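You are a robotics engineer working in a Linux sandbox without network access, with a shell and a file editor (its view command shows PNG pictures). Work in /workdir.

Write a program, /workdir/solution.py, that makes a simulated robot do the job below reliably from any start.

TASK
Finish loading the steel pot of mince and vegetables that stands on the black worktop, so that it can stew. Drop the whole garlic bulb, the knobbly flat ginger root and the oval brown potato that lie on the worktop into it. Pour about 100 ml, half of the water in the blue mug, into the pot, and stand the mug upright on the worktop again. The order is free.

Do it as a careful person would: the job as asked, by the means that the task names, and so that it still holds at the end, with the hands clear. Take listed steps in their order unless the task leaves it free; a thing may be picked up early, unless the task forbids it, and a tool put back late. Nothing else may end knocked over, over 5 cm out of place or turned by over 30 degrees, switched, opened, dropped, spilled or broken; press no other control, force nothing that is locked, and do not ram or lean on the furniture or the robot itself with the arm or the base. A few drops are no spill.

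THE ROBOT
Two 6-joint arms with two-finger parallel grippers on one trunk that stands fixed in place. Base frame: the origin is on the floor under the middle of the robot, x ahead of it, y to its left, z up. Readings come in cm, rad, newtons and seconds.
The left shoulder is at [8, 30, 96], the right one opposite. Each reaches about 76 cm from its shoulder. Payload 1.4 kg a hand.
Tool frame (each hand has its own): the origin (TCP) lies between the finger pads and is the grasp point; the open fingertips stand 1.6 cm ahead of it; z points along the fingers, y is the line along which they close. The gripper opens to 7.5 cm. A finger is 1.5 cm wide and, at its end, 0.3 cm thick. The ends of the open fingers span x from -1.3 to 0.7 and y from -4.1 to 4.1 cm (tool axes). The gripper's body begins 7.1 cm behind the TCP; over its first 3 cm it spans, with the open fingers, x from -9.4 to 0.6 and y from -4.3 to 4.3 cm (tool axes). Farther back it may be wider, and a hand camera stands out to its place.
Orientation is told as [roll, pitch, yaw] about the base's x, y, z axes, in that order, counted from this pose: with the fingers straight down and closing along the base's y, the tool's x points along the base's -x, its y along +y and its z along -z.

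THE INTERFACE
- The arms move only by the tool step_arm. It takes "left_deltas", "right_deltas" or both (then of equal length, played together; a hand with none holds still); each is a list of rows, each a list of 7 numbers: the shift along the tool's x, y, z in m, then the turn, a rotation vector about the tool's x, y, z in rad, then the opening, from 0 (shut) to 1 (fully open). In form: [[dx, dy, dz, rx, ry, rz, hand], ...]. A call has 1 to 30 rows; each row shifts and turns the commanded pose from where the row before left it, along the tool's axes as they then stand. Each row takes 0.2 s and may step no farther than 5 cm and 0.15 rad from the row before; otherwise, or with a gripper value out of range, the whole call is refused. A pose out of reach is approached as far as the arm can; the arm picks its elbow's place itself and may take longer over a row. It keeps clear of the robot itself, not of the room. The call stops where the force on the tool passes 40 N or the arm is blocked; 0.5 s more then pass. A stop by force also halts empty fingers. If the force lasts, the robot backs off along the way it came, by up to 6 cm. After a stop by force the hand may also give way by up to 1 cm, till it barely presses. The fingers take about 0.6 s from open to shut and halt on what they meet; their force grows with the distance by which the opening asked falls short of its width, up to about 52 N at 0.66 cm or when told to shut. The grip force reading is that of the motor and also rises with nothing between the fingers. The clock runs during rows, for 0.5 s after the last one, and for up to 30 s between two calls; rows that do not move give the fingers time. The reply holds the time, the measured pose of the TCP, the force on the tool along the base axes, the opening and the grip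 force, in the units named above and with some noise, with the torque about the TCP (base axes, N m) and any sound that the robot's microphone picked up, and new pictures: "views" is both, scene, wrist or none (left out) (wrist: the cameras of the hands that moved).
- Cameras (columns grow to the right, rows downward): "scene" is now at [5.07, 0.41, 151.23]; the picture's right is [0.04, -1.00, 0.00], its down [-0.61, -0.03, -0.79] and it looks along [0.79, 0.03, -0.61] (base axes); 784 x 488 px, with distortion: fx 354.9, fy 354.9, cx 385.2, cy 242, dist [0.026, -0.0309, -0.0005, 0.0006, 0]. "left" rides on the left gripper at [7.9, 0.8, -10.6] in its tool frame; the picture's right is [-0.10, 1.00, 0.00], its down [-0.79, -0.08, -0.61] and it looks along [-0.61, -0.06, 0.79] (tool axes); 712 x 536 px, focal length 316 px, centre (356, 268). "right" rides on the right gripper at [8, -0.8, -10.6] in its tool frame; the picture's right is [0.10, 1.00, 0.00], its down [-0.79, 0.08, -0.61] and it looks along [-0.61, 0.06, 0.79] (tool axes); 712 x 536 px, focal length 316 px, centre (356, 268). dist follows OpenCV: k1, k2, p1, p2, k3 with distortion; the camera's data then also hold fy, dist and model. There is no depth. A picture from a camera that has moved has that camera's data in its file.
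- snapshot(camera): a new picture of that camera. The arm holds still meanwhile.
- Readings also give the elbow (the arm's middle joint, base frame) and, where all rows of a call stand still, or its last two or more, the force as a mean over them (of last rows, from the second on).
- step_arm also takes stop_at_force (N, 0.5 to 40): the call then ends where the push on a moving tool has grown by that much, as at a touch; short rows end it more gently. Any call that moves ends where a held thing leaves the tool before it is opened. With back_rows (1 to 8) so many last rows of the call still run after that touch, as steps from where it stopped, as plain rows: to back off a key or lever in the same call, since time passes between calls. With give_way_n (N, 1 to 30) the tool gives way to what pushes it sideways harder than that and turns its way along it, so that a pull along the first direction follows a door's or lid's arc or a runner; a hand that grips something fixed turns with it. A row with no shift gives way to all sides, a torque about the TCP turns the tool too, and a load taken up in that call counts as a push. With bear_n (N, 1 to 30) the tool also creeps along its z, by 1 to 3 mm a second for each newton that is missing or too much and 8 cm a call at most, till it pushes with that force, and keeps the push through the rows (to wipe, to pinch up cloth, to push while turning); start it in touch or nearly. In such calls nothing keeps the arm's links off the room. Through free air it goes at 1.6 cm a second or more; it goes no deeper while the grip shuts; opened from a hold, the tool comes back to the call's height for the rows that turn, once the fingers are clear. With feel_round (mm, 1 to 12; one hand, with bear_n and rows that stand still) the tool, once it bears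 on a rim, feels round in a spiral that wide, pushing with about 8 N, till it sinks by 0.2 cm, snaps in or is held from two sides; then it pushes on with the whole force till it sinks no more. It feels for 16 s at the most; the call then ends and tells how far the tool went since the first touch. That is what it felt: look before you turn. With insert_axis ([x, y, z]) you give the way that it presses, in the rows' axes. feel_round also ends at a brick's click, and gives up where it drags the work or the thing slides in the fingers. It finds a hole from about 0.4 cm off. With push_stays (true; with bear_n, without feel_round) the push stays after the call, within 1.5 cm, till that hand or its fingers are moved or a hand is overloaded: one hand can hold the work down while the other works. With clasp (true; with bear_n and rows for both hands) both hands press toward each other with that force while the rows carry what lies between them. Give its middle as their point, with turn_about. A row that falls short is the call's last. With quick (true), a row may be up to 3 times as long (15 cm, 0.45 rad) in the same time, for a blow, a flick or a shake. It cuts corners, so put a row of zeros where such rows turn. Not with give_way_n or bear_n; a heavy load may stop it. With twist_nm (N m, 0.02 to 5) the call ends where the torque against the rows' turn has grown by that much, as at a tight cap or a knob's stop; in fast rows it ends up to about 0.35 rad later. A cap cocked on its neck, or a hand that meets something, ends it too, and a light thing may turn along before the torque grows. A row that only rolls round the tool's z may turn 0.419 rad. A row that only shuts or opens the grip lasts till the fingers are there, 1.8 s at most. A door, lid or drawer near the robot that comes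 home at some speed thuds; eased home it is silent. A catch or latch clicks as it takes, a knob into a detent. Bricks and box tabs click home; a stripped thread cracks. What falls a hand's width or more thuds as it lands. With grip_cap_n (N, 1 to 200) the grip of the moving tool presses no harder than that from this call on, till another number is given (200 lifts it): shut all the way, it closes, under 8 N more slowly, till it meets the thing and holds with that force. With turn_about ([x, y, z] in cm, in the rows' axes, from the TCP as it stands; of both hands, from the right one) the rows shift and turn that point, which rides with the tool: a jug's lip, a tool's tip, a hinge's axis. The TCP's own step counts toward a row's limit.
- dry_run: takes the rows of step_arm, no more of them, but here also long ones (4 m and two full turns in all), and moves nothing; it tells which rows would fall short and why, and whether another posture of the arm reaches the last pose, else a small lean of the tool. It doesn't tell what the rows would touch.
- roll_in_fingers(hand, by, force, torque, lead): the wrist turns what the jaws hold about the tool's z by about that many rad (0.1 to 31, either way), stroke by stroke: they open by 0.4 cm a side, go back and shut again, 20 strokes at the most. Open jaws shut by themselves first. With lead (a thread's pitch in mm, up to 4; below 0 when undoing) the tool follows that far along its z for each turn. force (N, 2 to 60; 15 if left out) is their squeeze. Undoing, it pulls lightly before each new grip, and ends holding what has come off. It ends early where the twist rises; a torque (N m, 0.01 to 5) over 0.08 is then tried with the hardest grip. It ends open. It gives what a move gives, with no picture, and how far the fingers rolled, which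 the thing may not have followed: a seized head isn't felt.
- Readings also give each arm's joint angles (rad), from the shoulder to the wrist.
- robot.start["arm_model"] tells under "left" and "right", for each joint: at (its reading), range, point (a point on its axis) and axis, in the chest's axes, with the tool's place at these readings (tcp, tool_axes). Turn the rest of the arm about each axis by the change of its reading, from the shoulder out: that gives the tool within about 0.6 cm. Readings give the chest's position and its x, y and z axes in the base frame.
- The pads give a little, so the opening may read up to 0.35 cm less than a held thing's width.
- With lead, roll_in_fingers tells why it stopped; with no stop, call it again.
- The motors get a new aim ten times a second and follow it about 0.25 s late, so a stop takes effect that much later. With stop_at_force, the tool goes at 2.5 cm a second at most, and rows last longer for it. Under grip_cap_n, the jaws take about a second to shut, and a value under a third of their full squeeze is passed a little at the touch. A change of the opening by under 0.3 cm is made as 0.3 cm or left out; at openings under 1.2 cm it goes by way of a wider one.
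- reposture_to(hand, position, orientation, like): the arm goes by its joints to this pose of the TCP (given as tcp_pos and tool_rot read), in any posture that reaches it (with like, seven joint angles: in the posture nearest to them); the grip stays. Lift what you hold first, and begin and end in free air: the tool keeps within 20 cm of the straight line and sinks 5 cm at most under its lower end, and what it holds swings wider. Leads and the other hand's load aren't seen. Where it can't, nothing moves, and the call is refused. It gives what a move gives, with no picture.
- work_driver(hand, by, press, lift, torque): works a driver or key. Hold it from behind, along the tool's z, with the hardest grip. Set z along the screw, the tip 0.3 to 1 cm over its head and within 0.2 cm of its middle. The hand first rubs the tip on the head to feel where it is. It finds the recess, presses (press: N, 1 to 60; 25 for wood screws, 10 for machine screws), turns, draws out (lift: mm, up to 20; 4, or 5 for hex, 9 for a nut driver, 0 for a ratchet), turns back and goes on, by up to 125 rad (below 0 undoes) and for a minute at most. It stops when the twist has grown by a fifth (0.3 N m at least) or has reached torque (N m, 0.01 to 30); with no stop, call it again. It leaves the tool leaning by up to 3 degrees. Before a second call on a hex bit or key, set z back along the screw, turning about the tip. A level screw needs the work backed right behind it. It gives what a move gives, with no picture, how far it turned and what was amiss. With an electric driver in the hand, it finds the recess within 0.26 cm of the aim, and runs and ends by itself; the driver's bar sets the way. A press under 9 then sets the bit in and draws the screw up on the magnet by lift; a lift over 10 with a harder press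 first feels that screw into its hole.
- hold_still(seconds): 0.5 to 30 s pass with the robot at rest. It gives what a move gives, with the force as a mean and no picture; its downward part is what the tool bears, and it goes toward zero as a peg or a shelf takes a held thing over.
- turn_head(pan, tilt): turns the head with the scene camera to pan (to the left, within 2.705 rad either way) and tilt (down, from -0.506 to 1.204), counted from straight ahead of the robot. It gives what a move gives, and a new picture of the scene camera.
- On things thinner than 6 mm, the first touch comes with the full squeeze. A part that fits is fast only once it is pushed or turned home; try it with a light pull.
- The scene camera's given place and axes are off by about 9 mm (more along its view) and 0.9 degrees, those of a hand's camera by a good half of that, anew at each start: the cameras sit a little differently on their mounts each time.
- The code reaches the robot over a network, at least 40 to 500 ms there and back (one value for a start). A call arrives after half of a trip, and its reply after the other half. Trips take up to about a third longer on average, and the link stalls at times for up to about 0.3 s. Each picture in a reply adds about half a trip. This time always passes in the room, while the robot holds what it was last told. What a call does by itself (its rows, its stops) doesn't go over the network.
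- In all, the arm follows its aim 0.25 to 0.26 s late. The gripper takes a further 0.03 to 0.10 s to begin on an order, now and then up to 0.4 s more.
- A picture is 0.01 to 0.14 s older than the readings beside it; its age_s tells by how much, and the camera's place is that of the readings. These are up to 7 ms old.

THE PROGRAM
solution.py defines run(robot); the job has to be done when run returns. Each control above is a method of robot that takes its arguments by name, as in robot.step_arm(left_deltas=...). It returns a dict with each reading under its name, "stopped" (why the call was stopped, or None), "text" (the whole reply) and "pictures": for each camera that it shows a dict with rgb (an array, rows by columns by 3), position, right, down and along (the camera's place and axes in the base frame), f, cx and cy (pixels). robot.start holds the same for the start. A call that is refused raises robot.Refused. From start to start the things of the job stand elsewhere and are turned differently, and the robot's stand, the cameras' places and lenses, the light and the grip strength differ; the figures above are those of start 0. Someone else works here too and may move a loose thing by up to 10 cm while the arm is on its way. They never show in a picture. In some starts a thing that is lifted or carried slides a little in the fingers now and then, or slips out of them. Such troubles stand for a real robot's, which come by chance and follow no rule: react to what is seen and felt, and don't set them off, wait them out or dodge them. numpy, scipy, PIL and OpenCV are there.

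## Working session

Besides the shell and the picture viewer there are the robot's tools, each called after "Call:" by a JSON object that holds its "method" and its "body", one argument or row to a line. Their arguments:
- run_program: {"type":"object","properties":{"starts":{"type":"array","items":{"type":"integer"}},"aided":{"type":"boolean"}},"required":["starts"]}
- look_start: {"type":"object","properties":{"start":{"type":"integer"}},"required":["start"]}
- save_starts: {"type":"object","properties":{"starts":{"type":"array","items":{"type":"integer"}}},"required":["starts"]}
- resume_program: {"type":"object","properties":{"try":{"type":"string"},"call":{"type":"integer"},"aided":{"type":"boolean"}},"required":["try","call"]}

Start 0 reads:
clock: 0.0
left_tcp_pos: [30.51, 29.99, 88.54]
left_tool_rot: [0.008, 0.0, -0.009]
left_force: [0.4, -0.3, -0.3]
left_wrist_torque: [0.01, -0.02, 0.01]
left_width: 7.5
left_finger_force: 0.0
left_joint angles: [0.005, 0.136, 0.0, 2.065, 0.941, 1.578, -0.005]
left_elbow: [11.59, 30.0, 122.19]
right_tcp_pos: [39.89, -29.74, 88.46]
right_tool_rot: [0.007, -0.007, 0.009]
right_force: [0.9, 0.5, -0.2]
right_wrist_torque: [0.0, 0.01, 0.0]
right_width: 7.5
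right_finger_force: 0.0
right_joint angles: [0.005, 0.468, 0.0, 1.627, 1.04, 1.564, -0.003]
right_elbow: [19.9, -29.9, 119.58]
chest position: [-0.02, 0.01, 96.01]
chest axes: [[1.0, 0.0, 0.0], [0.0, 1.0, 0.0], [0.0, 0.0, 1.0]]
head pan, tilt: [0.044, 0.654]
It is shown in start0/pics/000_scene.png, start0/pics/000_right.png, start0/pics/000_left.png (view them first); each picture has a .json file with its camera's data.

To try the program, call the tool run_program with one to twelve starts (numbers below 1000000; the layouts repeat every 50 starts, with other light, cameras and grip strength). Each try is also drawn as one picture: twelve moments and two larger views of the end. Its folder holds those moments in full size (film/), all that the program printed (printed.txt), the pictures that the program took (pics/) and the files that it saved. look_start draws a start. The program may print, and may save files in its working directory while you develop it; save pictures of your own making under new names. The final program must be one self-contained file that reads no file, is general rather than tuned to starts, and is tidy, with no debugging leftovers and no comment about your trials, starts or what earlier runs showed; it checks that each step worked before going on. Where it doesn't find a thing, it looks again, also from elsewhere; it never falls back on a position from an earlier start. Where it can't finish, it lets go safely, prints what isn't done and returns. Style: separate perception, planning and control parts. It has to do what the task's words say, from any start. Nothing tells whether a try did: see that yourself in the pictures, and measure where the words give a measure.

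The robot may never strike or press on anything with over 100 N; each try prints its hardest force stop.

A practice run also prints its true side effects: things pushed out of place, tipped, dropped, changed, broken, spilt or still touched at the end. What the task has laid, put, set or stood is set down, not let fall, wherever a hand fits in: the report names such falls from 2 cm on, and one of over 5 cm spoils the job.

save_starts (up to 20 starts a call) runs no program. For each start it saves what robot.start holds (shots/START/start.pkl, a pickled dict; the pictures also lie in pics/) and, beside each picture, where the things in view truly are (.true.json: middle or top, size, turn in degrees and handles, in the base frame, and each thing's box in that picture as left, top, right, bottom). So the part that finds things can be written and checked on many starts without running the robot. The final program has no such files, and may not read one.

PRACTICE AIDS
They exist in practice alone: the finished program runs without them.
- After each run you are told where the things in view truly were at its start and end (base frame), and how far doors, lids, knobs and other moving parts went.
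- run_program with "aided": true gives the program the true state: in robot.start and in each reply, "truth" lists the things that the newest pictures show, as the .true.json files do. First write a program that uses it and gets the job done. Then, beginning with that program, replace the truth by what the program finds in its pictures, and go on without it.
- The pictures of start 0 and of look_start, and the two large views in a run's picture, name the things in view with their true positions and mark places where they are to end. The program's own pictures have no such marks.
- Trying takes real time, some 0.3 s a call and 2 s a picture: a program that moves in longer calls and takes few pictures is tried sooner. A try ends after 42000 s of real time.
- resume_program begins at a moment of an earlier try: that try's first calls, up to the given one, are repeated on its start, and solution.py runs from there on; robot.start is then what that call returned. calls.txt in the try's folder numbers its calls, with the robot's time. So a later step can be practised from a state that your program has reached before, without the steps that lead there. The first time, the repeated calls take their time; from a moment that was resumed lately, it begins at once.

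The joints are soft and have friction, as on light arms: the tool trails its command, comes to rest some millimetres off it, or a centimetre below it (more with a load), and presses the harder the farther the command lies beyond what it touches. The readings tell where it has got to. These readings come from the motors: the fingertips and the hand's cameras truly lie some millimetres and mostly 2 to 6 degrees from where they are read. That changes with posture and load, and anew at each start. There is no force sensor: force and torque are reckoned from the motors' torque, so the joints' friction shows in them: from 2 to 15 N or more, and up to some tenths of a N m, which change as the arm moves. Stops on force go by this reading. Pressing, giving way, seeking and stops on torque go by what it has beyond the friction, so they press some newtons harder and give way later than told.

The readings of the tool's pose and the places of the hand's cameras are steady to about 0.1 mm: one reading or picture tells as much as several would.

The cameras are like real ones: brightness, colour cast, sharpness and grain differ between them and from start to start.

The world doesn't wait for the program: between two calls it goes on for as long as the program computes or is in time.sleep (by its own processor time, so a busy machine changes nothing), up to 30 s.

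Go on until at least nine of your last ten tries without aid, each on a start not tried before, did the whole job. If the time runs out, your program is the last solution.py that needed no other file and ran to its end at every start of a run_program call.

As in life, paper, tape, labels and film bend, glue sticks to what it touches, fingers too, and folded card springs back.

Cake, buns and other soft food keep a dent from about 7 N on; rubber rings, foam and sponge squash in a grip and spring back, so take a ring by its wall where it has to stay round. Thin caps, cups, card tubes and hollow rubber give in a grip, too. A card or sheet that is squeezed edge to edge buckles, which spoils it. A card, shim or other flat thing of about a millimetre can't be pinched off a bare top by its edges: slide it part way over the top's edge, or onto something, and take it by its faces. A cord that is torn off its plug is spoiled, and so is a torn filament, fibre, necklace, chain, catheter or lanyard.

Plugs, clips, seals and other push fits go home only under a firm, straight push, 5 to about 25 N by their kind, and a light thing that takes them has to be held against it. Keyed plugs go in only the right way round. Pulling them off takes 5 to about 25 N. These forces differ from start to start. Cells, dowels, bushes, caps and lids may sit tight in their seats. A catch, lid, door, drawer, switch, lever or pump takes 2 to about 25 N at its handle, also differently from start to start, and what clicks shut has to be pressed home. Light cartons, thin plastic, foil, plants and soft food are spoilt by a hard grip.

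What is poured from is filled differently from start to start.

```bash
cd /workdir; ls -laR . | head -50; cat start0/pics/*.json; nproc; free -g; python3 -V; pip list 2>/dev/null
```

```text
.:
total 16
drwxr-xr-x  4 agent agent 4096 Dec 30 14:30 .
drwxr-xr-x 22 root  root  4096 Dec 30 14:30 ..
drwxr-xr-x  2 agent agent 4096 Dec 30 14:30 pics
drwxr-xr-x  3 agent agent 4096 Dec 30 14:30 start0

./pics:
total 8
drwxr-xr-x 2 agent agent 4096 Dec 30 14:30 .
drwxr-xr-x 4 agent agent 4096 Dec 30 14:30 ..

./start0:
total 12
drwxr-xr-x 3 agent agent 4096 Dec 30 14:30 .
drwxr-xr-x 4 agent agent 4096 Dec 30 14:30 ..
drwxr-xr-x 2 agent agent 4096 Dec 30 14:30 pics

./start0/pics:
total 1592
drwxr-xr-x 2 agent agent   4096 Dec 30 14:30 .
drwxr-xr-x 3 agent agent   4096 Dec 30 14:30 ..
-rw-r--r-- 1 agent agent    195 Jan  1  1970 000_left.json
-rw-r--r-- 1 agent agent 559542 Jan  1  1970 000_left.png
-rw-r--r-- 1 agent agent    195 Jan  1  1970 000_right.json
-rw-r--r-- 1 agent agent 423398 Jan  1  1970 000_right.png
-rw-r--r-- 1 agent agent    272 Jan  1  1970 000_scene.json
-rw-r--r-- 1 agent agent 621844 Jan  1  1970 000_scene.png
{"position": [22.63, 30.8, 99.08], "right": [0.1065, 0.9943, 0.0054], "down": [0.7878, -0.0876, 0.6098], "along": [0.6068, -0.0606, -0.7926], "f": 315.7, "cx": 356.0, "cy": 268.0, "age_s": 0.047}{"position": [31.85, -30.67, 99.11], "right": [-0.1061, 0.9943, 0.0066], "down": [0.784, 0.0796, 0.6156], "along": [0.6116, 0.0704, -0.7881], "f": 315.7, "cx": 356.0, "cy": 268.0, "age_s": 0.044}{"position": [5.07, 0.41, 151.23], "right": [0.0432, -0.9991, 0.0], "down": [-0.6083, -0.0263, -0.7933], "along": [0.7925, 0.0342, -0.6089], "f": 354.9, "cx": 385.2, "cy": 242.0, "fy": 354.9, "dist": [0.026, -0.0309, -0.0005, 0.0006, 0], "model": "radial", "age_s": 0.031}2
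               total        used        free      shared  buff/cache   available
Mem:               3           0           3           0           0           3
Swap:              0           0           0
Python 3.13.15
```

View /workdir/start0/pics/000_scene.png

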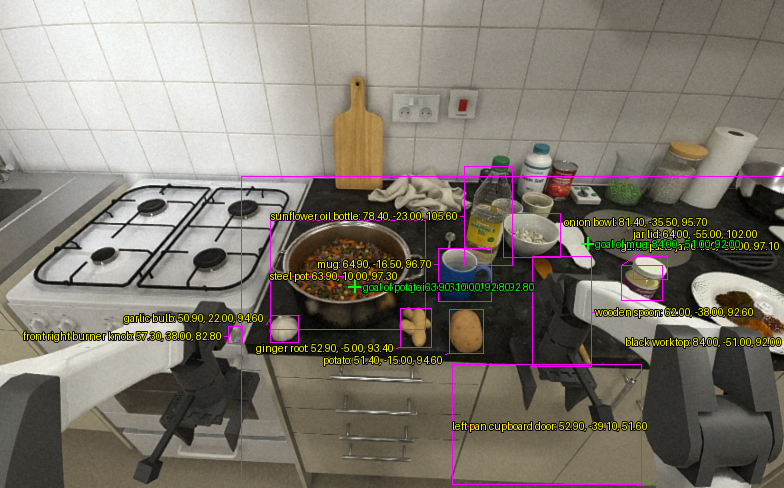

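View /workdir/start0/pics/000_right.png

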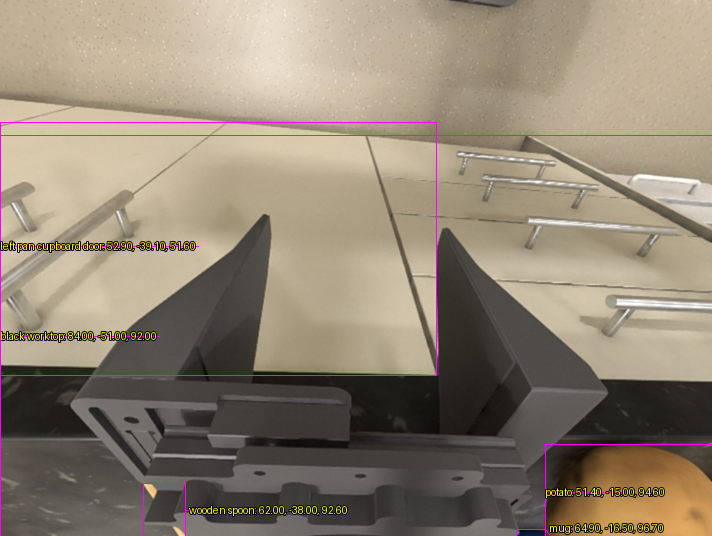

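View /workdir/start0/pics/000_left.png

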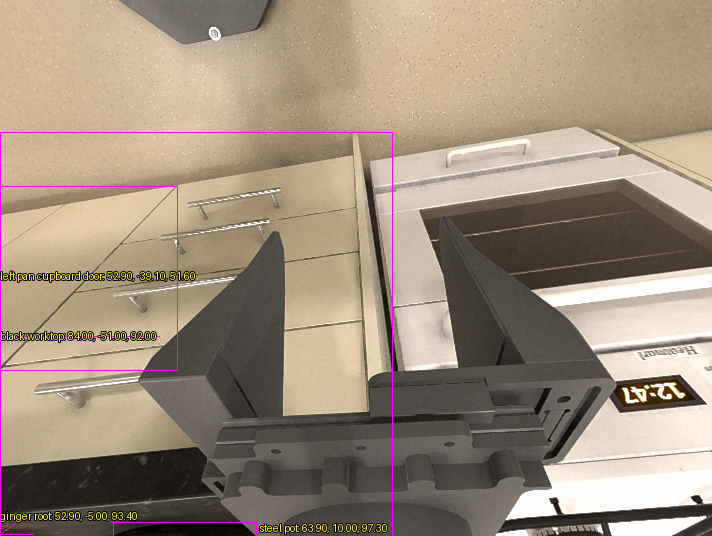

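Call:
{"method": "save_starts", "body": {
  "starts": [0,1,2,3,4,5,6,7,8,9,10,11,12,13,14,15,16,17,18,19]
}}

```text
shots/0: start.pkl, pics/000_scene.true.json, pics/000_right.true.json, pics/000_left.true.json
shots/1: start.pkl, pics/000_scene.true.json, pics/000_right.true.json, pics/000_left.true.json
shots/2: start.pkl, pics/000_scene.true.json, pics/000_right.true.json, pics/000_left.true.json
shots/3: start.pkl, pics/000_scene.true.json, pics/000_right.true.json, pics/000_left.true.json
shots/4: start.pkl, pics/000_scene.true.json, pics/000_right.true.json, pics/000_left.true.json
shots/5: start.pkl, pics/000_scene.true.json, pics/000_right.true.json, pics/000_left.true.json
shots/6: start.pkl, pics/000_scene.true.json, pics/000_right.true.json, pics/000_left.true.json
shots/7: start.pkl, pics/000_scene.true.json, pics/000_right.true.json, pics/000_left.true.json
shots/8: start.pkl, pics/000_scene.true.json, pics/000_right.true.json, pics/000_left.true.json
shots/9: start.pkl, pics/000_scene.true.json, pics/000_right.true.json, pics/000_left.true.json
shots/10: start.pkl, pics/000_scene.true.json, pics/000_right.true.json, pics/000_left.true.json
shots/11: start.pkl, pics/000_scene.true.json, pics/000_right.true.json, pics/000_left.true.json
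shots/12: start.pkl, pics/000_scene.true.json, pics/000_right.true.json, pics/000_left.true.json
shots/13: start.pkl, pics/000_scene.true.json, pics/000_right.true.json, pics/000_left.true.json
shots/14: start.pkl, pics/000_scene.true.json, pics/000_right.true.json, pics/000_left.true.json
shots/15: start.pkl, pics/000_scene.true.json, pics/000_right.true.json, pics/000_left.true.json
shots/16: start.pkl, pics/000_scene.true.json, pics/000_right.true.json, pics/000_left.true.json
shots/17: start.pkl, pics/000_scene.true.json, pics/000_right.true.json, pics/000_left.true.json
shots/18: start.pkl, pics/000_scene.true.json, pics/000_right.true.json, pics/000_left.true.json
shots/19: start.pkl, pics/000_scene.true.json, pics/000_right.true.json, pics/000_left.true.json
```

```bash
cd /workdir; ls -R shots/0; cat shots/0/pics/000_scene.true.json; echo; python3 -c "
import pickle
d=pickle.load(open('shots/0/start.pkl','rb'))
for k,v in d.items():
    if k=='pictures':
        for c,p in v.items():
            print(c,{a:(b.shape if a=='rgb' else b) for a,b in p.items()})
    else: print(k,':',v)
"; python3 -c "
import numpy,scipy,cv2,PIL;print(numpy.__version__,scipy.__version__,cv2.__version__,PIL.__version__)
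import matplotlib"; python3 -c "import sklearn"; python3 -c "import torch"; which gcc g++ cc
```

```text
shots/0:
pics
start.pkl

shots/0/pics:
000_left.json
000_left.png
000_left.true.json
000_right.json
000_right.png
000_right.true.json
000_scene.json
000_scene.png
000_scene.true.json
{"time_s": 0.0, "things": [{"name": "garlic bulb", "centre": [50.9, 22.0, 94.6], "size": [5.6, 5.6, 5.1], "yaw": -90.0, "tilt": 0, "foot_top_z": [92.0, 97.1], "box": [270, 315, 298, 342]}, {"name": "steel pot", "centre": [63.9, 10.0, 97.3], "size": [34.1, 27.8, 10.7], "yaw": -90.0, "tilt": 0, "foot_top_z": [92.0, 102.7], "handles": [[63.9, -6.3, 100.3], [63.9, 26.4, 100.3]], "box": [270, 220, 425, 329]}, {"name": "ginger root", "centre": [52.9, -5.0, 93.4], "size": [9.3, 6.6, 2.8], "yaw": 0.0, "tilt": 0, "foot_top_z": [92.0, 94.8], "box": [400, 308, 431, 347]}, {"name": "potato", "centre": [51.4, -15.0, 94.6], "size": [9.1, 6.5, 5.3], "yaw": 0.0, "tilt": 0, "foot_top_z": [92.0, 97.3], "box": [449, 309, 483, 353]}, {"name": "mug", "centre": [64.9, -16.5, 96.7], "size": [11.6, 7.8, 9.5], "yaw": -96.0, "tilt": 0, "foot_top_z": [92.0, 101.5], "handles": [[64.4, -21.8, 97.5]], "box": [438, 248, 491, 301]}, {"name": "black worktop", "top": [84.0, -51.0, 92.0], "size": [156.0, 67.0], "yaw": -90.0, "box": [241, 176, 809, 511]}, {"name": "wooden spoon", "centre": [62.0, -38.0, 92.6], "size": [31.8, 4.4, 1.2], "yaw": 0.0, "tilt": 0, "foot_top_z": [92.0, 93.2], "box": [532, 256, 591, 366]}, {"name": "front right burner knob", "centre": [57.3, 38.0, 82.8], "handles": [[56.5, 38.0, 82.8]], "moves": "turns", "axis": [-1.0, 0.0, 0.0], "pivot": [58.5, 38.0, 82.8], "now": 0.0, "shut_open": [0.0, 170.0], "box": [228, 326, 242, 343]}, {"name": "garlic paste jar", "centre": [64.0, -55.0, 97.1], "size": [6.4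, 6.4, 10.3], "yaw": -90.0, "tilt": 0, "foot_top_z": [92.0, 102.3], "box": [621, 265, 662, 300]}, {"name": "jar lid", "centre": [64.0, -55.0, 102.0], "size": [5.9, 5.8, 1.2], "yaw": -90.0, "tilt": 0, "foot_top_z": [101.4, 102.6], "box": [633, 256, 667, 279]}, {"name": "left pan cupboard door", "centre": [52.9, -39.1, 51.6], "handles": [[48.2, -51.3, 75.8]], "moves": "turns", "axis": [0.0, 0.0, -1.0], "pivot": [52.0, -22.2, 51.5], "now": 0.0, "shut_open": [0.0, 108.0], "box": [452, 364, 641, 484]}, {"name": "sunflower oil bottle", "centre": [78.4, -23.0, 105.6], "size": [8.0, 8.0, 27.3], "yaw": -120.0, "tilt": 0, "foot_top_z": [92.0, 119.3], "box": [464, 166, 512, 265]}, {"name": "onion bowl", "centre": [81.4, -35.5, 95.7], "size": [14.0, 13.8, 7.5], "yaw": -90.0, "tilt": 0, "foot_top_z": [92.0, 99.5], "box": [503, 213, 560, 257]}]}
stopped : None
text : clock: 0.0
left_tcp_pos: [30.51, 29.99, 88.54]
left_tool_rot: [0.008, 0.0, -0.009]
left_force: [0.4, -0.3, -0.3]
left_wrist_torque: [0.01, -0.02, 0.01]
left_width: 7.5
left_finger_force: 0.0
left_joint angles: [0.005, 0.136, 0.0, 2.065, 0.941, 1.578, -0.005]
left_elbow: [11.59, 30.0, 122.19]
right_tcp_pos: [39.89, -29.74, 88.46]
right_tool_rot: [0.007, -0.007, 0.009]
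right_force: [0.9, 0.5, -0.2]
right_wrist_torque: [0.0, 0.01, 0.0]
right_width: 7.5
right_finger_force: 0.0
right_joint angles: [0.005, 0.468, 0.0, 1.627, 1.04, 1.564, -0.003]
right_elbow: [19.9, -29.9, 119.58]
chest position: [-0.02, 0.01, 96.01]
chest axes: [[1.0, 0.0, 0.0], [0.0, 1.0, 0.0], [0.0, 0.0, 1.0]]
head pan, tilt: [0.044, 0.654]
clock : 0.0
left_tcp_pos : [30.51, 29.99, 88.54]
left_tool_rot : [0.008, 0.0, -0.009]
left_force : [0.4, -0.3, -0.3]
left_wrist_torque : [0.01, -0.02, 0.01]
left_width : 7.5
left_finger_force : 0.0
left_joint angles : [0.005, 0.136, 0.0, 2.065, 0.941, 1.578, -0.005]
left_elbow : [11.59, 30.0, 122.19]
right_tcp_pos : [39.89, -29.74, 88.46]
right_tool_rot : [0.007, -0.007, 0.009]
right_force : [0.9, 0.5, -0.2]
right_wrist_torque : [0.0, 0.01, 0.0]
right_width : 7.5
right_finger_force : 0.0
right_joint angles : [0.005, 0.468, 0.0, 1.627, 1.04, 1.564, -0.003]
right_elbow : [19.9, -29.9, 119.58]
chest position : [-0.02, 0.01, 96.01]
chest axes : [[1.0, 0.0, 0.0], [0.0, 1.0, 0.0], [0.0, 0.0, 1.0]]
head pan, tilt : [0.044, 0.654]
scene {'position': array([  5.07,   0.41, 151.23]), 'right': array([ 0.0432, -0.9991,  0.    ]), 'down': array([-0.6083, -0.0263, -0.7933]), 'along': array([ 0.7925,  0.0342, -0.6089]), 'f': 354.9, 'cx': 385.2, 'cy': 242.0, 'fy': 354.9, 'dist': array([ 0.026 , -0.0309, -0.0005,  0.0006,  0.    ]), 'model': 'radial', 'age_s': 0.031, 'rgb': (488, 784, 3)}
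right {'position': array([ 31.85, -30.67,  99.11]), 'right': array([-0.1061,  0.9943,  0.0066]), 'down': array([0.784 , 0.0796, 0.6156]), 'along': array([ 0.6116,  0.0704, -0.7881]), 'f': 315.7, 'cx': 356.0, 'cy': 268.0, 'age_s': 0.044, 'rgb': (536, 712, 3)}
left {'position': array([22.63, 30.8 , 99.08]), 'right': array([0.1065, 0.9943, 0.0054]), 'down': array([ 0.7878, -0.0876,  0.6098]), 'along': array([ 0.6068, -0.0606, -0.7926]), 'f': 315.7, 'cx': 356.0, 'cy': 268.0, 'age_s': 0.047, 'rgb': (536, 712, 3)}
arm_model : {'left': {'at': [0.00489, 0.13596, 0.0, 2.06472, 0.94038, 1.57708, -0.00454], 'range': [[-2.58309, 3.01942], [-1.53589, 2.05949], [0.0, 0.0], [0.03491, 3.05433], [-1.53589, 1.53589], [0.03491, 3.10669], [-2.05949, 2.05949]], 'point': [[6.0, 30.0, -4.09], [8.0, 29.99, 0.0], [8.0, 29.99, 0.0], [11.58, 29.97, 26.16], [34.91, 29.85, 16.58], [38.86, 29.84, 9.18], [34.92, 29.88, 5.65]], 'axis': [[0.0, 0.0, -1.0], [0.005, 1.0, 0.0], [0.0, 0.0, 0.0], [0.005, 1.0, 0.0], [0.005, 1.0, 0.0], [1.0, -0.005, 0.0006], [-0.0006, -0.0063, 1.0]], 'slides': [False, False, False, False, False, False, False], 'tcp': [30.52, 30.0, -7.46], 'tool_axes': [[-1.0, 0.0096, -0.0006], [0.0096, 0.9999, 0.0063], [0.0006, 0.0063, -1.0]]}, 'right': {'at': [0.00436, 0.4674, 0.0, 1.627, 1.04039, 1.56329, -0.00349], 'range': [[-2.58309, 3.01942], [-1.53589, 2.05949], [0.0, 0.0], [0.03491, 3.05433], [-1.53589, 1.53589], [0.03491, 3.10669], [-2.05949, 2.05949]], 'point': [[6.0, -30.0, -4.09], [8.0, -29.99, 0.0], [8.0, -29.99, 0.0], [19.89, -29.94, 23.57], [44.11, -29.83, 16.52], [48.11, -29.81, 9.14], [44.19, -29.81, 5.59]], 'axis': [[0.0, 0.0, 1.0], [-0.0044, 1.0, 0.0], [0.0, 0.0, 0.0], [-0.0044, 1.0, 0.0], [-0.0044, 1.0, 0.0], [-1.0, -0.0044, -0.0069], [0.0069, 0.0075, -0.9999]], 'slides': [False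, False, False, False, False, False, False], 'tcp': [39.88, -29.74, -7.54], 'tool_axes': [[-0.9999, -0.008, -0.0069], [-0.008, 0.9999, 0.0074], [0.0069, 0.0075, -0.9999]]}}
2.3.5 1.16.1 4.12.0 12.3.0Traceback (most recent call last):
  File "<string>", line 3, in <module>
    import matplotlib
ModuleNotFoundError: No module named 'matplotlib'
Traceback (most recent call last):
  File "<string>", line 1, in <module>
    import sklearn
ModuleNotFoundError: No module named 'sklearn'
Traceback (most recent call last):
  File "<string>", line 1, in <module>
    import torch
ModuleNotFoundError: No module named 'torch'
which: no gcc in (/usr/local/sbin:/usr/local/bin:/usr/sbin:/usr/bin:/sbin:/bin)
which: no g++ in (/usr/local/sbin:/usr/local/bin:/usr/sbin:/usr/bin:/sbin:/bin)
which: no cc in (/usr/local/sbin:/usr/local/bin:/usr/sbin:/usr/bin:/sbin:/bin)
```

```bash
cd /workdir; mkdir -p dev view; cat > dev/mont.py <<'E'
import sys,pickle,json,numpy as np,cv2
def load(s): return pickle.load(open(f'/workdir/shots/{s}/start.pkl','rb'))
def truth(s): 
    t={}
    for c in ('right','left','scene'):
        for x in json.load(open(f'/workdir/shots/{s}/pics/000_{c}.true.json'))['things']: t[x['name']]=x
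    return t
if __name__=='__main__':
    ss=[int(a) for a in sys.argv[2:]]
    ims=[]
    for s in ss:
        im=load(s)['pictures']['scene']['rgb'][:,:,::-1].copy()
        cv2.putText(im,str(s),(10,30),0,1,(0,0,255),2); ims.append(im)
    cv2.imwrite(sys.argv[1],np.vstack([np.hstack(ims[i:i+2]) for i in range(0,len(ims),2)]))
E
python3 dev/mont.py view/m0.png 0 1 2 3 4 5; python3 - <<'E'
import sys; sys.path.insert(0,'dev')
from mont import *
for s in range(20):
    t=truth(s); d=load(s)
    print(s,'L',d['left_tcp_pos'],'R',d['right_tcp_pos'],d['head pan, tilt'],d['chest position'],d['pictures']['scene']['f'])
    for n in ('garlic bulb','ginger root','potato','mug','steel pot','black worktop'):
        x=t.get(n)
        if x: print('   ',n,x.get('centre',x.get('top')),x['size'],x['yaw'],x.get('handles',''))
    print('    others',[(n,x.get('centre')) for n,x in t.items() if n not in ('garlic bulb','ginger root','potato','mug','steel pot','black worktop') and 'moves' not in x])
E
```

```text
0 L [30.51, 29.99, 88.54] R [39.89, -29.74, 88.46] [0.044, 0.654] [-0.02, 0.01, 96.01] 354.9
    garlic bulb [50.9, 22.0, 94.6] [5.6, 5.6, 5.1] -90.0 
    ginger root [52.9, -5.0, 93.4] [9.3, 6.6, 2.8] 0.0 
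    potato [51.4, -15.0, 94.6] [9.1, 6.5, 5.3] 0.0 
    mug [64.9, -16.5, 96.7] [11.6, 7.8, 9.5] -96.0 [[64.4, -21.8, 97.5]]
    steel pot [63.9, 10.0, 97.3] [34.1, 27.8, 10.7] -90.0 [[63.9, -6.3, 100.3], [63.9, 26.4, 100.3]]
    black worktop [84.0, -51.0, 92.0] [156.0, 67.0] -90.0 
    others [('wooden spoon', [62.0, -38.0, 92.6]), ('garlic paste jar', [64.0, -55.0, 97.1]), ('jar lid', [64.0, -55.0, 102.0]), ('sunflower oil bottle', [78.4, -23.0, 105.6]), ('onion bowl', [81.4, -35.5, 95.7])]
1 L [30.31, 30.02, 88.73] R [30.45, -29.78, 88.4] [-0.005, 0.726] [0.01, 0.02, 96.0] 364.4
    garlic bulb [43.0, 13.9, 94.6] [5.6, 5.6, 5.1] -90.0 
    ginger root [45.0, -13.1, 93.4] [9.3, 6.6, 2.8] 0.0 
    potato [49.9, -22.3, 94.6] [9.1, 6.5, 5.3] 169.0 
    mug [47.2, -36.2, 96.7] [11.6, 7.8, 9.5] -151.0 [[42.5, -38.7, 97.5]]
    steel pot [56.0, 1.9, 97.3] [34.1, 27.8, 10.7] -90.0 [[56.0, -14.4, 100.3], [56.0, 18.3, 100.3]]
    black worktop [74.0, -56.0, 92.0] [156.0, 67.0] -90.0 
    others [('wooden spoon', [54.1, -46.1, 92.6]), ('medium burner cap', [64.2, 43.1, 91.9]), ('garlic paste jar', [54.0, -60.0, 97.1]), ('jar lid', [54.0, -60.0, 102.0]), ('sunflower oil bottle', [70.5, -31.1, 105.6]), ('teaspoon', [72.5, -23.1, 92.7])]
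2 L [37.56, 40.6, 89.01] R [30.67, -29.98, 88.47] [-0.155, 0.763] [-0.01, -0.03, 95.99] 342.3
    garlic bulb [41.4, 22.0, 94.6] [5.6, 5.6, 5.1] -90.0 
    ginger root [43.4, -5.0, 93.4] [9.3, 6.6, 2.8] 0.0 
    potato [41.9, -15.0, 94.6] [9.1, 6.5, 5.3] 0.0 
    mug [49.6, -25.2, 96.7] [11.6, 7.8, 9.5] -171.0 [[44.3, -26.0, 97.5]]
    steel pot [54.4, 10.0, 97.3] [34.1, 27.8, 10.7] -90.0 [[54.4, -6.3, 100.3], [54.4, 26.4, 100.3]]
    black worktop [74.0, -51.0, 92.0] [156.0, 67.0] -90.0 
    others [('wooden spoon', [52.5, -38.0, 92.6]), ('medium burner cap', [64.2, 48.1, 91.9]), ('garlic paste jar', [54.0, -55.0, 97.1]), ('jar lid', [54.0, -55.0, 102.0]), ('pan support', [76.5, 47.8, 91.8]), ('sunflower oil bottle', [68.9, -23.0, 105.6])]
3 L [30.62, 30.18, 103.36] R [23.68, -46.31, 103.44] [-0.145, 0.901] [0.02, -0.0, 96.01] 364.8
    garlic bulb [38.0, 13.2, 94.6] [5.6, 5.6, 5.1] -90.0 
    ginger root [40.0, -13.8, 93.4] [9.3, 6.6, 2.8] 0.0 
    potato [36.7, -28.3, 94.6] [9.1, 6.5, 5.3] 113.0 
    mug [50.1, -36.4, 96.7] [11.6, 7.8, 9.5] -45.0 [[53.9, -40.1, 97.5]]
    steel pot [51.0, 1.2, 97.3] [34.1, 27.8, 10.7] -90.0 [[51.0, -15.1, 100.3], [51.0, 17.6, 100.3]]
    black worktop [69.0, -56.0, 92.0] [156.0, 67.0] -90.0 
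    others [('jar lid', [49.0, -60.0, 102.0]), ('wooden spoon', [49.1, -46.8, 92.6]), ('garlic paste jar', [49.0, -60.0, 97.1]), ('medium burner cap', [59.2, 43.1, 91.9]), ('sunflower oil bottle', [65.5, -31.8, 105.6]), ('pan support', [71.5, 42.8, 91.8])]
4 L [30.59, 30.11, 88.48] R [29.4, -37.9, 88.47] [-0.077, 0.826] [-0.02, 0.0, 96.01] 358.7
    garlic bulb [43.0, 22.0, 94.6] [5.6, 5.6, 5.1] -90.0 
    ginger root [45.0, -5.0, 93.4] [9.3, 6.6, 2.8] 0.0 
    potato [42.0, -21.2, 94.6] [9.1, 6.5, 5.3] 18.0 
    mug [55.3, -25.2, 96.7] [11.6, 7.8, 9.5] 166.0 [[50.1, -23.8, 97.5]]
    steel pot [56.0, 10.0, 97.3] [34.1, 27.8, 10.7] -90.0 [[56.0, -6.3, 100.3], [56.0, 26.4, 100.3]]
    black worktop [74.0, -51.0, 92.0] [156.0, 67.0] -90.0 
    others [('wooden spoon', [54.1, -38.0, 92.6]), ('garlic paste jar', [54.0, -55.0, 97.1]), ('jar lid', [54.0, -55.0, 102.0]), ('medium burner cap', [64.2, 48.1, 91.9]), ('onion bowl', [73.5, -35.5, 95.7])]
5 L [30.57, 30.09, 103.3] R [23.69, -46.28, 103.44] [-0.236, 0.764] [-0.0, -0.0, 96.01] 372.6
    garlic bulb [38.0, 15.9, 94.6] [5.6, 5.6, 5.1] -90.0 
    ginger root [40.0, -11.1, 93.4] [9.3, 6.6, 2.8] 0.0 
    potato [38.3, -23.0, 94.6] [9.1, 6.5, 5.3] 90.0 
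    mug [51.6, -25.5, 96.7] [11.6, 7.8, 9.5] 7.0 [[56.9, -24.8, 97.5]]
    steel pot [51.0, 3.9, 97.3] [34.1, 27.8, 10.7] -90.0 [[51.0, -12.4, 100.3], [51.0, 20.3, 100.3]]
    black worktop [69.0, -56.0, 92.0] [156.0, 67.0] -90.0 
    others [('jar lid', [49.0, -60.0, 102.0]), ('wooden spoon', [49.1, -44.1, 92.6]), ('garlic paste jar', [49.0, -60.0, 97.1]), ('medium burner cap', [59.2, 43.1, 91.9]), ('pan support', [71.5, 42.8, 91.8]), ('sunflower oil bottle', [65.5, -29.1, 105.6])]
6 L [30.58, 30.04, 88.46] R [30.64, -30.01, 88.43] [0.154, 0.958] [-0.01, -0.0, 95.99] 360.8
    garlic bulb [43.0, 29.1, 94.6] [5.6, 5.6, 5.1] -90.0 
    ginger root [45.0, 2.1, 93.4] [9.3, 6.6, 2.8] 0.0 
    potato [49.6, -6.7, 94.6] [9.1, 6.5, 5.3] 180.0 
    mug [49.9, -19.4, 96.7] [11.6, 7.8, 9.5] 65.0 [[52.2, -14.5, 97.5]]
    steel pot [56.0, 17.1, 97.3] [34.1, 27.8, 10.7] -90.0 [[56.0, 0.8, 100.3], [56.0, 33.5, 100.3]]
    black worktop [74.0, -41.0, 92.0] [156.0, 67.0] -90.0 
    others [('wooden spoon', [54.1, -30.9, 92.6]), ('garlic paste jar', [54.0, -45.0, 97.1]), ('jar lid', [54.0, -45.0, 102.0]), ('onion bowl', [73.5, -28.4, 95.7]), ('medium burner cap', [64.2, 58.1, 91.9])]
7 L [30.59, 30.05, 88.65] R [29.27, -37.72, 88.45] [-0.052, 0.723] [0.01, 0.03, 96.0] 348.1
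    garlic bulb [43.0, 15.4, 94.6] [5.6, 5.6, 5.1] -90.0 
    ginger root [45.0, -11.6, 93.4] [9.3, 6.6, 2.8] 0.0 
    potato [41.0, -22.2, 94.6] [9.1, 6.5, 5.3] -83.0 
    mug [57.0, -30.1, 96.7] [11.6, 7.8, 9.5] -15.0 [[62.2, -31.4, 97.5]]
    steel pot [56.0, 3.4, 97.3] [34.1, 27.8, 10.7] -90.0 [[56.0, -12.9, 100.3], [56.0, 19.8, 100.3]]
    black worktop [74.0, -56.0, 92.0] [156.0, 67.0] -90.0 
    others [('wooden spoon', [54.1, -44.6, 92.6]), ('garlic paste jar', [54.0, -60.0, 97.1]), ('medium burner cap', [64.2, 43.1, 91.9]), ('jar lid', [54.0, -60.0, 102.0]), ('sunflower oil bottle', [70.5, -29.6, 105.6])]
8 L [30.63, 29.8, 88.56] R [30.66, -30.04, 88.49] [0.129, 0.827] [-0.01, -0.0, 96.01] 423.0
    garlic bulb [43.0, 18.8, 94.6] [5.6, 5.6, 5.1] -90.0 
    ginger root [45.0, -8.2, 93.4] [9.3, 6.6, 2.8] 0.0 
    potato [41.5, -18.4, 94.6] [9.1, 6.5, 5.3] 92.0 
    mug [56.4, -24.3, 96.7] [11.6, 7.8, 9.5] 123.0 [[53.5, -19.8, 97.5]]
    steel pot [56.0, 6.8, 97.3] [34.1, 27.8, 10.7] -90.0 [[56.0, -9.5, 100.3], [56.0, 23.2, 100.3]]
    black worktop [74.0, -51.0, 92.0] [156.0, 67.0] -90.0 
    others [('wooden spoon', [54.1, -41.2, 92.6]), ('garlic paste jar', [54.0, -55.0, 97.1]), ('jar lid', [54.0, -55.0, 102.0]), ('medium burner cap', [64.2, 48.1, 91.9]), ('sunflower oil bottle', [70.5, -26.2, 105.6]), ('onion bowl', [73.5, -38.7, 95.7])]
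9 L [30.6, 30.01, 88.46] R [29.36, -37.66, 88.44] [-0.201, 0.808] [0.01, -0.01, 96.0] 346.7
    garlic bulb [43.0, 20.5, 94.6] [5.6, 5.6, 5.1] -90.0 
    ginger root [45.0, -6.5, 93.4] [9.3, 6.6, 2.8] 0.0 
    potato [42.0, -22.1, 94.6] [9.1, 6.5, 5.3] -99.0 
    mug [51.6, -17.6, 96.7] [11.6, 7.8, 9.5] -93.0 [[51.4, -22.9, 97.5]]
    steel pot [56.0, 8.5, 97.3] [34.1, 27.8, 10.7] -90.0 [[56.0, -7.8, 100.3], [56.0, 24.9, 100.3]]
    black worktop [74.0, -51.0, 92.0] [156.0, 67.0] -90.0 
    others [('wooden spoon', [54.1, -39.5, 92.6]), ('garlic paste jar', [54.0, -55.0, 97.1]), ('jar lid', [54.0, -55.0, 102.0]), ('medium burner cap', [64.2, 48.1, 91.9]), ('onion bowl', [73.5, -37.0, 95.7])]
10 L [30.53, 30.26, 88.46] R [30.7, -30.06, 88.43] [-0.11, 0.778] [0.01, -0.02, 96.0] 397.2
    garlic bulb [40.7, 17.0, 94.6] [5.6, 5.6, 5.1] -90.0 
    ginger root [42.7, -10.0, 93.4] [9.3, 6.6, 2.8] 0.0 
    potato [41.2, -20.0, 94.6] [9.1, 6.5, 5.3] 0.0 
    mug [54.1, -29.5, 96.7] [11.6, 7.8, 9.5] 1.0 [[59.4, -29.3, 97.5]]
    steel pot [53.7, 5.0, 97.3] [34.1, 27.8, 10.7] -90.0 [[53.7, -11.3, 100.3], [53.7, 21.4, 100.3]]
    black worktop [74.0, -56.0, 92.0] [156.0, 67.0] -90.0 
    others [('wooden spoon', [51.8, -43.0, 92.6]), ('medium burner cap', [64.2, 43.1, 91.9]), ('garlic paste jar', [54.0, -60.0, 97.1]), ('jar lid', [54.0, -60.0, 102.0]), ('sunflower oil bottle', [68.2, -28.0, 105.6]), ('onion bowl', [71.2, -40.5, 95.7]), ('teaspoon', [70.2, -20.0, 92.7])]
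11 L [30.58, 30.24, 88.53] R [30.69, -30.27, 88.45] [-0.248, 0.703] [-0.0, 0.01, 96.01] 359.0
    garlic bulb [43.0, 18.4, 94.6] [5.6, 5.6, 5.1] -90.0 
    ginger root [45.0, -8.6, 93.4] [9.3, 6.6, 2.8] 0.0 
    potato [47.1, -17.6, 94.6] [9.1, 6.5, 5.3] 0.0 
    mug [49.9, -30.0, 96.7] [11.6, 7.8, 9.5] 135.0 [[46.1, -26.3, 97.5]]
    steel pot [56.0, 6.4, 97.3] [34.1, 27.8, 10.7] -90.0 [[56.0, -9.9, 100.3], [56.0, 22.8, 100.3]]
    black worktop [74.0, -51.0, 92.0] [156.0, 67.0] -90.0 
    others [('wooden spoon', [54.1, -41.6, 92.6]), ('garlic paste jar', [54.0, -55.0, 97.1]), ('jar lid', [54.0, -55.0, 102.0]), ('medium burner cap', [64.2, 48.1, 91.9]), ('sunflower oil bottle', [70.5, -26.6, 105.6]), ('onion bowl', [73.5, -39.1, 95.7])]
12 L [30.25, 30.01, 88.92] R [30.7, -30.2, 88.47] [0.112, 0.897] [-0.01, 0.01, 96.01] 348.7
    garlic bulb [43.0, 13.6, 94.6] [5.6, 5.6, 5.1] -90.0 
    ginger root [45.0, -13.4, 93.4] [9.3, 6.6, 2.8] 0.0 
    potato [43.9, -32.4, 94.6] [9.1, 6.5, 5.3] -86.0 
    mug [54.9, -30.4, 96.7] [11.6, 7.8, 9.5] -82.0 [[55.7, -35.7, 97.5]]
    steel pot [56.0, 1.6, 97.3] [34.1, 27.8, 10.7] -90.0 [[56.0, -14.7, 100.3], [56.0, 18.0, 100.3]]
    black worktop [74.0, -56.0, 92.0] [156.0, 67.0] -90.0 
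    others [('wooden spoon', [54.1, -46.4, 92.6]), ('medium burner cap', [64.2, 43.1, 91.9]), ('garlic paste jar', [54.0, -60.0, 97.1]), ('jar lid', [54.0, -60.0, 102.0]), ('sunflower oil bottle', [70.5, -31.4, 105.6]), ('teaspoon', [72.5, -23.4, 92.7])]
13 L [30.6, 30.07, 103.36] R [23.67, -46.22, 103.43] [-0.07, 0.843] [0.02, -0.01, 95.99] 397.2
    garlic bulb [37.1, 17.0, 94.6] [5.6, 5.6, 5.1] -90.0 
    ginger root [39.1, -10.0, 93.4] [9.3, 6.6, 2.8] 0.0 
    potato [37.6, -20.0, 94.6] [9.1, 6.5, 5.3] 0.0 
    mug [49.2, -22.1, 96.7] [11.6, 7.8, 9.5] -105.0 [[47.8, -27.3, 97.5]]
    steel pot [50.1, 5.0, 97.3] [34.1, 27.8, 10.7] -90.0 [[50.1, -11.3, 100.3], [50.1, 21.4, 100.3]]
    black worktop [69.0, -56.0, 92.0] [156.0, 67.0] -90.0 
    others [('wooden spoon', [48.2, -43.0, 92.6]), ('jar lid', [49.0, -60.0, 102.0]), ('garlic paste jar', [49.0, -60.0, 97.1]), ('medium burner cap', [59.2, 43.1, 91.9]), ('pan support', [71.5, 42.8, 91.8])]
14 L [39.7, 29.86, 88.49] R [39.39, -29.78, 88.42] [-0.152, 0.887] [-0.02, 0.01, 96.01] 387.6
    garlic bulb [53.0, 19.1, 94.6] [5.6, 5.6, 5.1] -90.0 
    ginger root [55.0, -7.9, 93.4] [9.3, 6.6, 2.8] 0.0 
    potato [51.5, -17.5, 94.6] [9.1, 6.5, 5.3] 97.0 
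    mug [64.5, -26.3, 96.7] [11.6, 7.8, 9.5] -131.0 [[61.0, -30.3, 97.5]]
    steel pot [66.0, 7.1, 97.3] [34.1, 27.8, 10.7] -90.0 [[66.0, -9.2, 100.3], [66.0, 23.5, 100.3]]
    black worktop [84.0, -51.0, 92.0] [156.0, 67.0] -90.0 
    others [('wooden spoon', [64.1, -40.9, 92.6]), ('garlic paste jar', [64.0, -55.0, 97.1]), ('jar lid', [64.0, -55.0, 102.0]), ('medium burner cap', [74.2, 48.1, 91.9]), ('sunflower oil bottle', [80.5, -25.9, 105.6])]
15 L [30.73, 30.13, 88.49] R [29.38, -37.61, 88.43] [0.007, 0.948] [-0.0, -0.02, 96.0] 362.2
    garlic bulb [43.0, 18.2, 94.6] [5.6, 5.6, 5.1] -90.0 
    ginger root [45.0, -8.8, 93.4] [9.3, 6.6, 2.8] 0.0 
    potato [42.8, -22.0, 94.6] [9.1, 6.5, 5.3] -73.0 
    mug [54.5, -19.7, 96.7] [11.6, 7.8, 9.5] 97.0 [[53.9, -14.4, 97.5]]
    steel pot [56.0, 6.2, 97.3] [34.1, 27.8, 10.7] -90.0 [[56.0, -10.1, 100.3], [56.0, 22.6, 100.3]]
    black worktop [74.0, -51.0, 92.0] [156.0, 67.0] -90.0 
    others [('wooden spoon', [54.1, -41.8, 92.6]), ('garlic paste jar', [54.0, -55.0, 97.1]), ('jar lid', [54.0, -55.0, 102.0]), ('medium burner cap', [64.2, 48.1, 91.9]), ('onion bowl', [73.5, -39.3, 95.7]), ('sunflower oil bottle', [70.5, -26.8, 105.6])]
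16 L [30.68, 30.27, 88.45] R [30.52, -30.04, 88.42] [0.091, 0.768] [-0.0, 0.0, 95.99] 419.7
    garlic bulb [43.0, 22.0, 94.6] [5.6, 5.6, 5.1] -90.0 
    ginger root [45.0, -5.0, 93.4] [9.3, 6.6, 2.8] 0.0 
    potato [43.5, -15.0, 94.6] [9.1, 6.5, 5.3] 0.0 
    mug [56.6, -21.0, 96.7] [11.6, 7.8, 9.5] -17.0 [[61.7, -22.6, 97.5]]
    steel pot [56.0, 10.0, 97.3] [34.1, 27.8, 10.7] -90.0 [[56.0, -6.3, 100.3], [56.0, 26.4, 100.3]]
    black worktop [74.0, -51.0, 92.0] [156.0, 67.0] -90.0 
    others [('wooden spoon', [54.1, -38.0, 92.6]), ('garlic paste jar', [54.0, -55.0, 97.1]), ('jar lid', [54.0, -55.0, 102.0]), ('medium burner cap', [64.2, 48.1, 91.9]), ('sunflower oil bottle', [70.5, -23.0, 105.6]), ('onion bowl', [73.5, -35.5, 95.7])]
17 L [30.67, 30.01, 88.58] R [30.65, -30.23, 88.44] [-0.047, 0.909] [-0.0, 0.01, 96.01] 381.6
    garlic bulb [43.0, 19.9, 94.6] [5.6, 5.6, 5.1] -90.0 
    ginger root [45.0, -7.1, 93.4] [9.3, 6.6, 2.8] 0.0 
    potato [41.8, -16.0, 94.6] [9.1, 6.5, 5.3] -174.0 
    mug [51.0, -28.4, 96.7] [11.6, 7.8, 9.5] -138.0 [[47.0, -32.0, 97.5]]
    steel pot [56.0, 7.9, 97.3] [34.1, 27.8, 10.7] -90.0 [[56.0, -8.4, 100.3], [56.0, 24.3, 100.3]]
    black worktop [74.0, -51.0, 92.0] [156.0, 67.0] -90.0 
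    others [('wooden spoon', [54.1, -40.1, 92.6]), ('garlic paste jar', [54.0, -55.0, 97.1]), ('jar lid', [54.0, -55.0, 102.0]), ('medium burner cap', [64.2, 48.1, 91.9]), ('sunflower oil bottle', [70.5, -25.1, 105.6]), ('onion bowl', [73.5, -37.6, 95.7])]
18 L [39.94, 29.72, 88.5] R [39.66, -29.96, 88.44] [0.094, 0.836] [0.01, 0.02, 96.0] 363.0
    garlic bulb [53.0, 28.1, 94.6] [5.6, 5.6, 5.1] -90.0 
    ginger root [55.0, 1.1, 93.4] [9.3, 6.6, 2.8] 0.0 
    potato [51.4, -13.3, 94.6] [9.1, 6.5, 5.3] -103.0 
    mug [67.0, -18.6, 96.7] [11.6, 7.8, 9.5] -11.0 [[72.2, -19.7, 97.5]]
    steel pot [66.0, 16.1, 97.3] [34.1, 27.8, 10.7] -90.0 [[66.0, -0.2, 100.3], [66.0, 32.5, 100.3]]
    black worktop [84.0, -41.0, 92.0] [156.0, 67.0] -90.0 
    others [('wooden spoon', [64.1, -31.9, 92.6]), ('garlic paste jar', [64.0, -45.0, 97.1]), ('jar lid', [64.0, -45.0, 102.0]), ('onion bowl', [83.5, -29.4, 95.7]), ('medium burner cap', [74.2, 58.1, 91.9])]
19 L [30.72, 29.87, 88.51] R [30.63, -29.86, 88.46] [0.073, 0.876] [0.0, -0.01, 95.99] 397.8
    garlic bulb [43.0, 18.7, 94.6] [5.6, 5.6, 5.1] -90.0 
    ginger root [45.0, -8.3, 93.4] [9.3, 6.6, 2.8] 0.0 
    potato [48.8, -17.7, 94.6] [9.1, 6.5, 5.3] -168.0 
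    mug [51.6, -29.8, 96.7] [11.6, 7.8, 9.5] -160.0 [[46.6, -31.6, 97.5]]
    steel pot [56.0, 6.7, 97.3] [34.1, 27.8, 10.7] -90.0 [[56.0, -9.6, 100.3], [56.0, 23.1, 100.3]]
    black worktop [74.0, -51.0, 92.0] [156.0, 67.0] -90.0 
    others [('wooden spoon', [54.1, -41.3, 92.6]), ('garlic paste jar', [54.0, -55.0, 97.1]), ('jar lid', [54.0, -55.0, 102.0]), ('medium burner cap', [64.2, 48.1, 91.9]), ('sunflower oil bottle', [70.5, -26.3, 105.6]), ('onion bowl', [73.5, -38.8, 95.7])]
```

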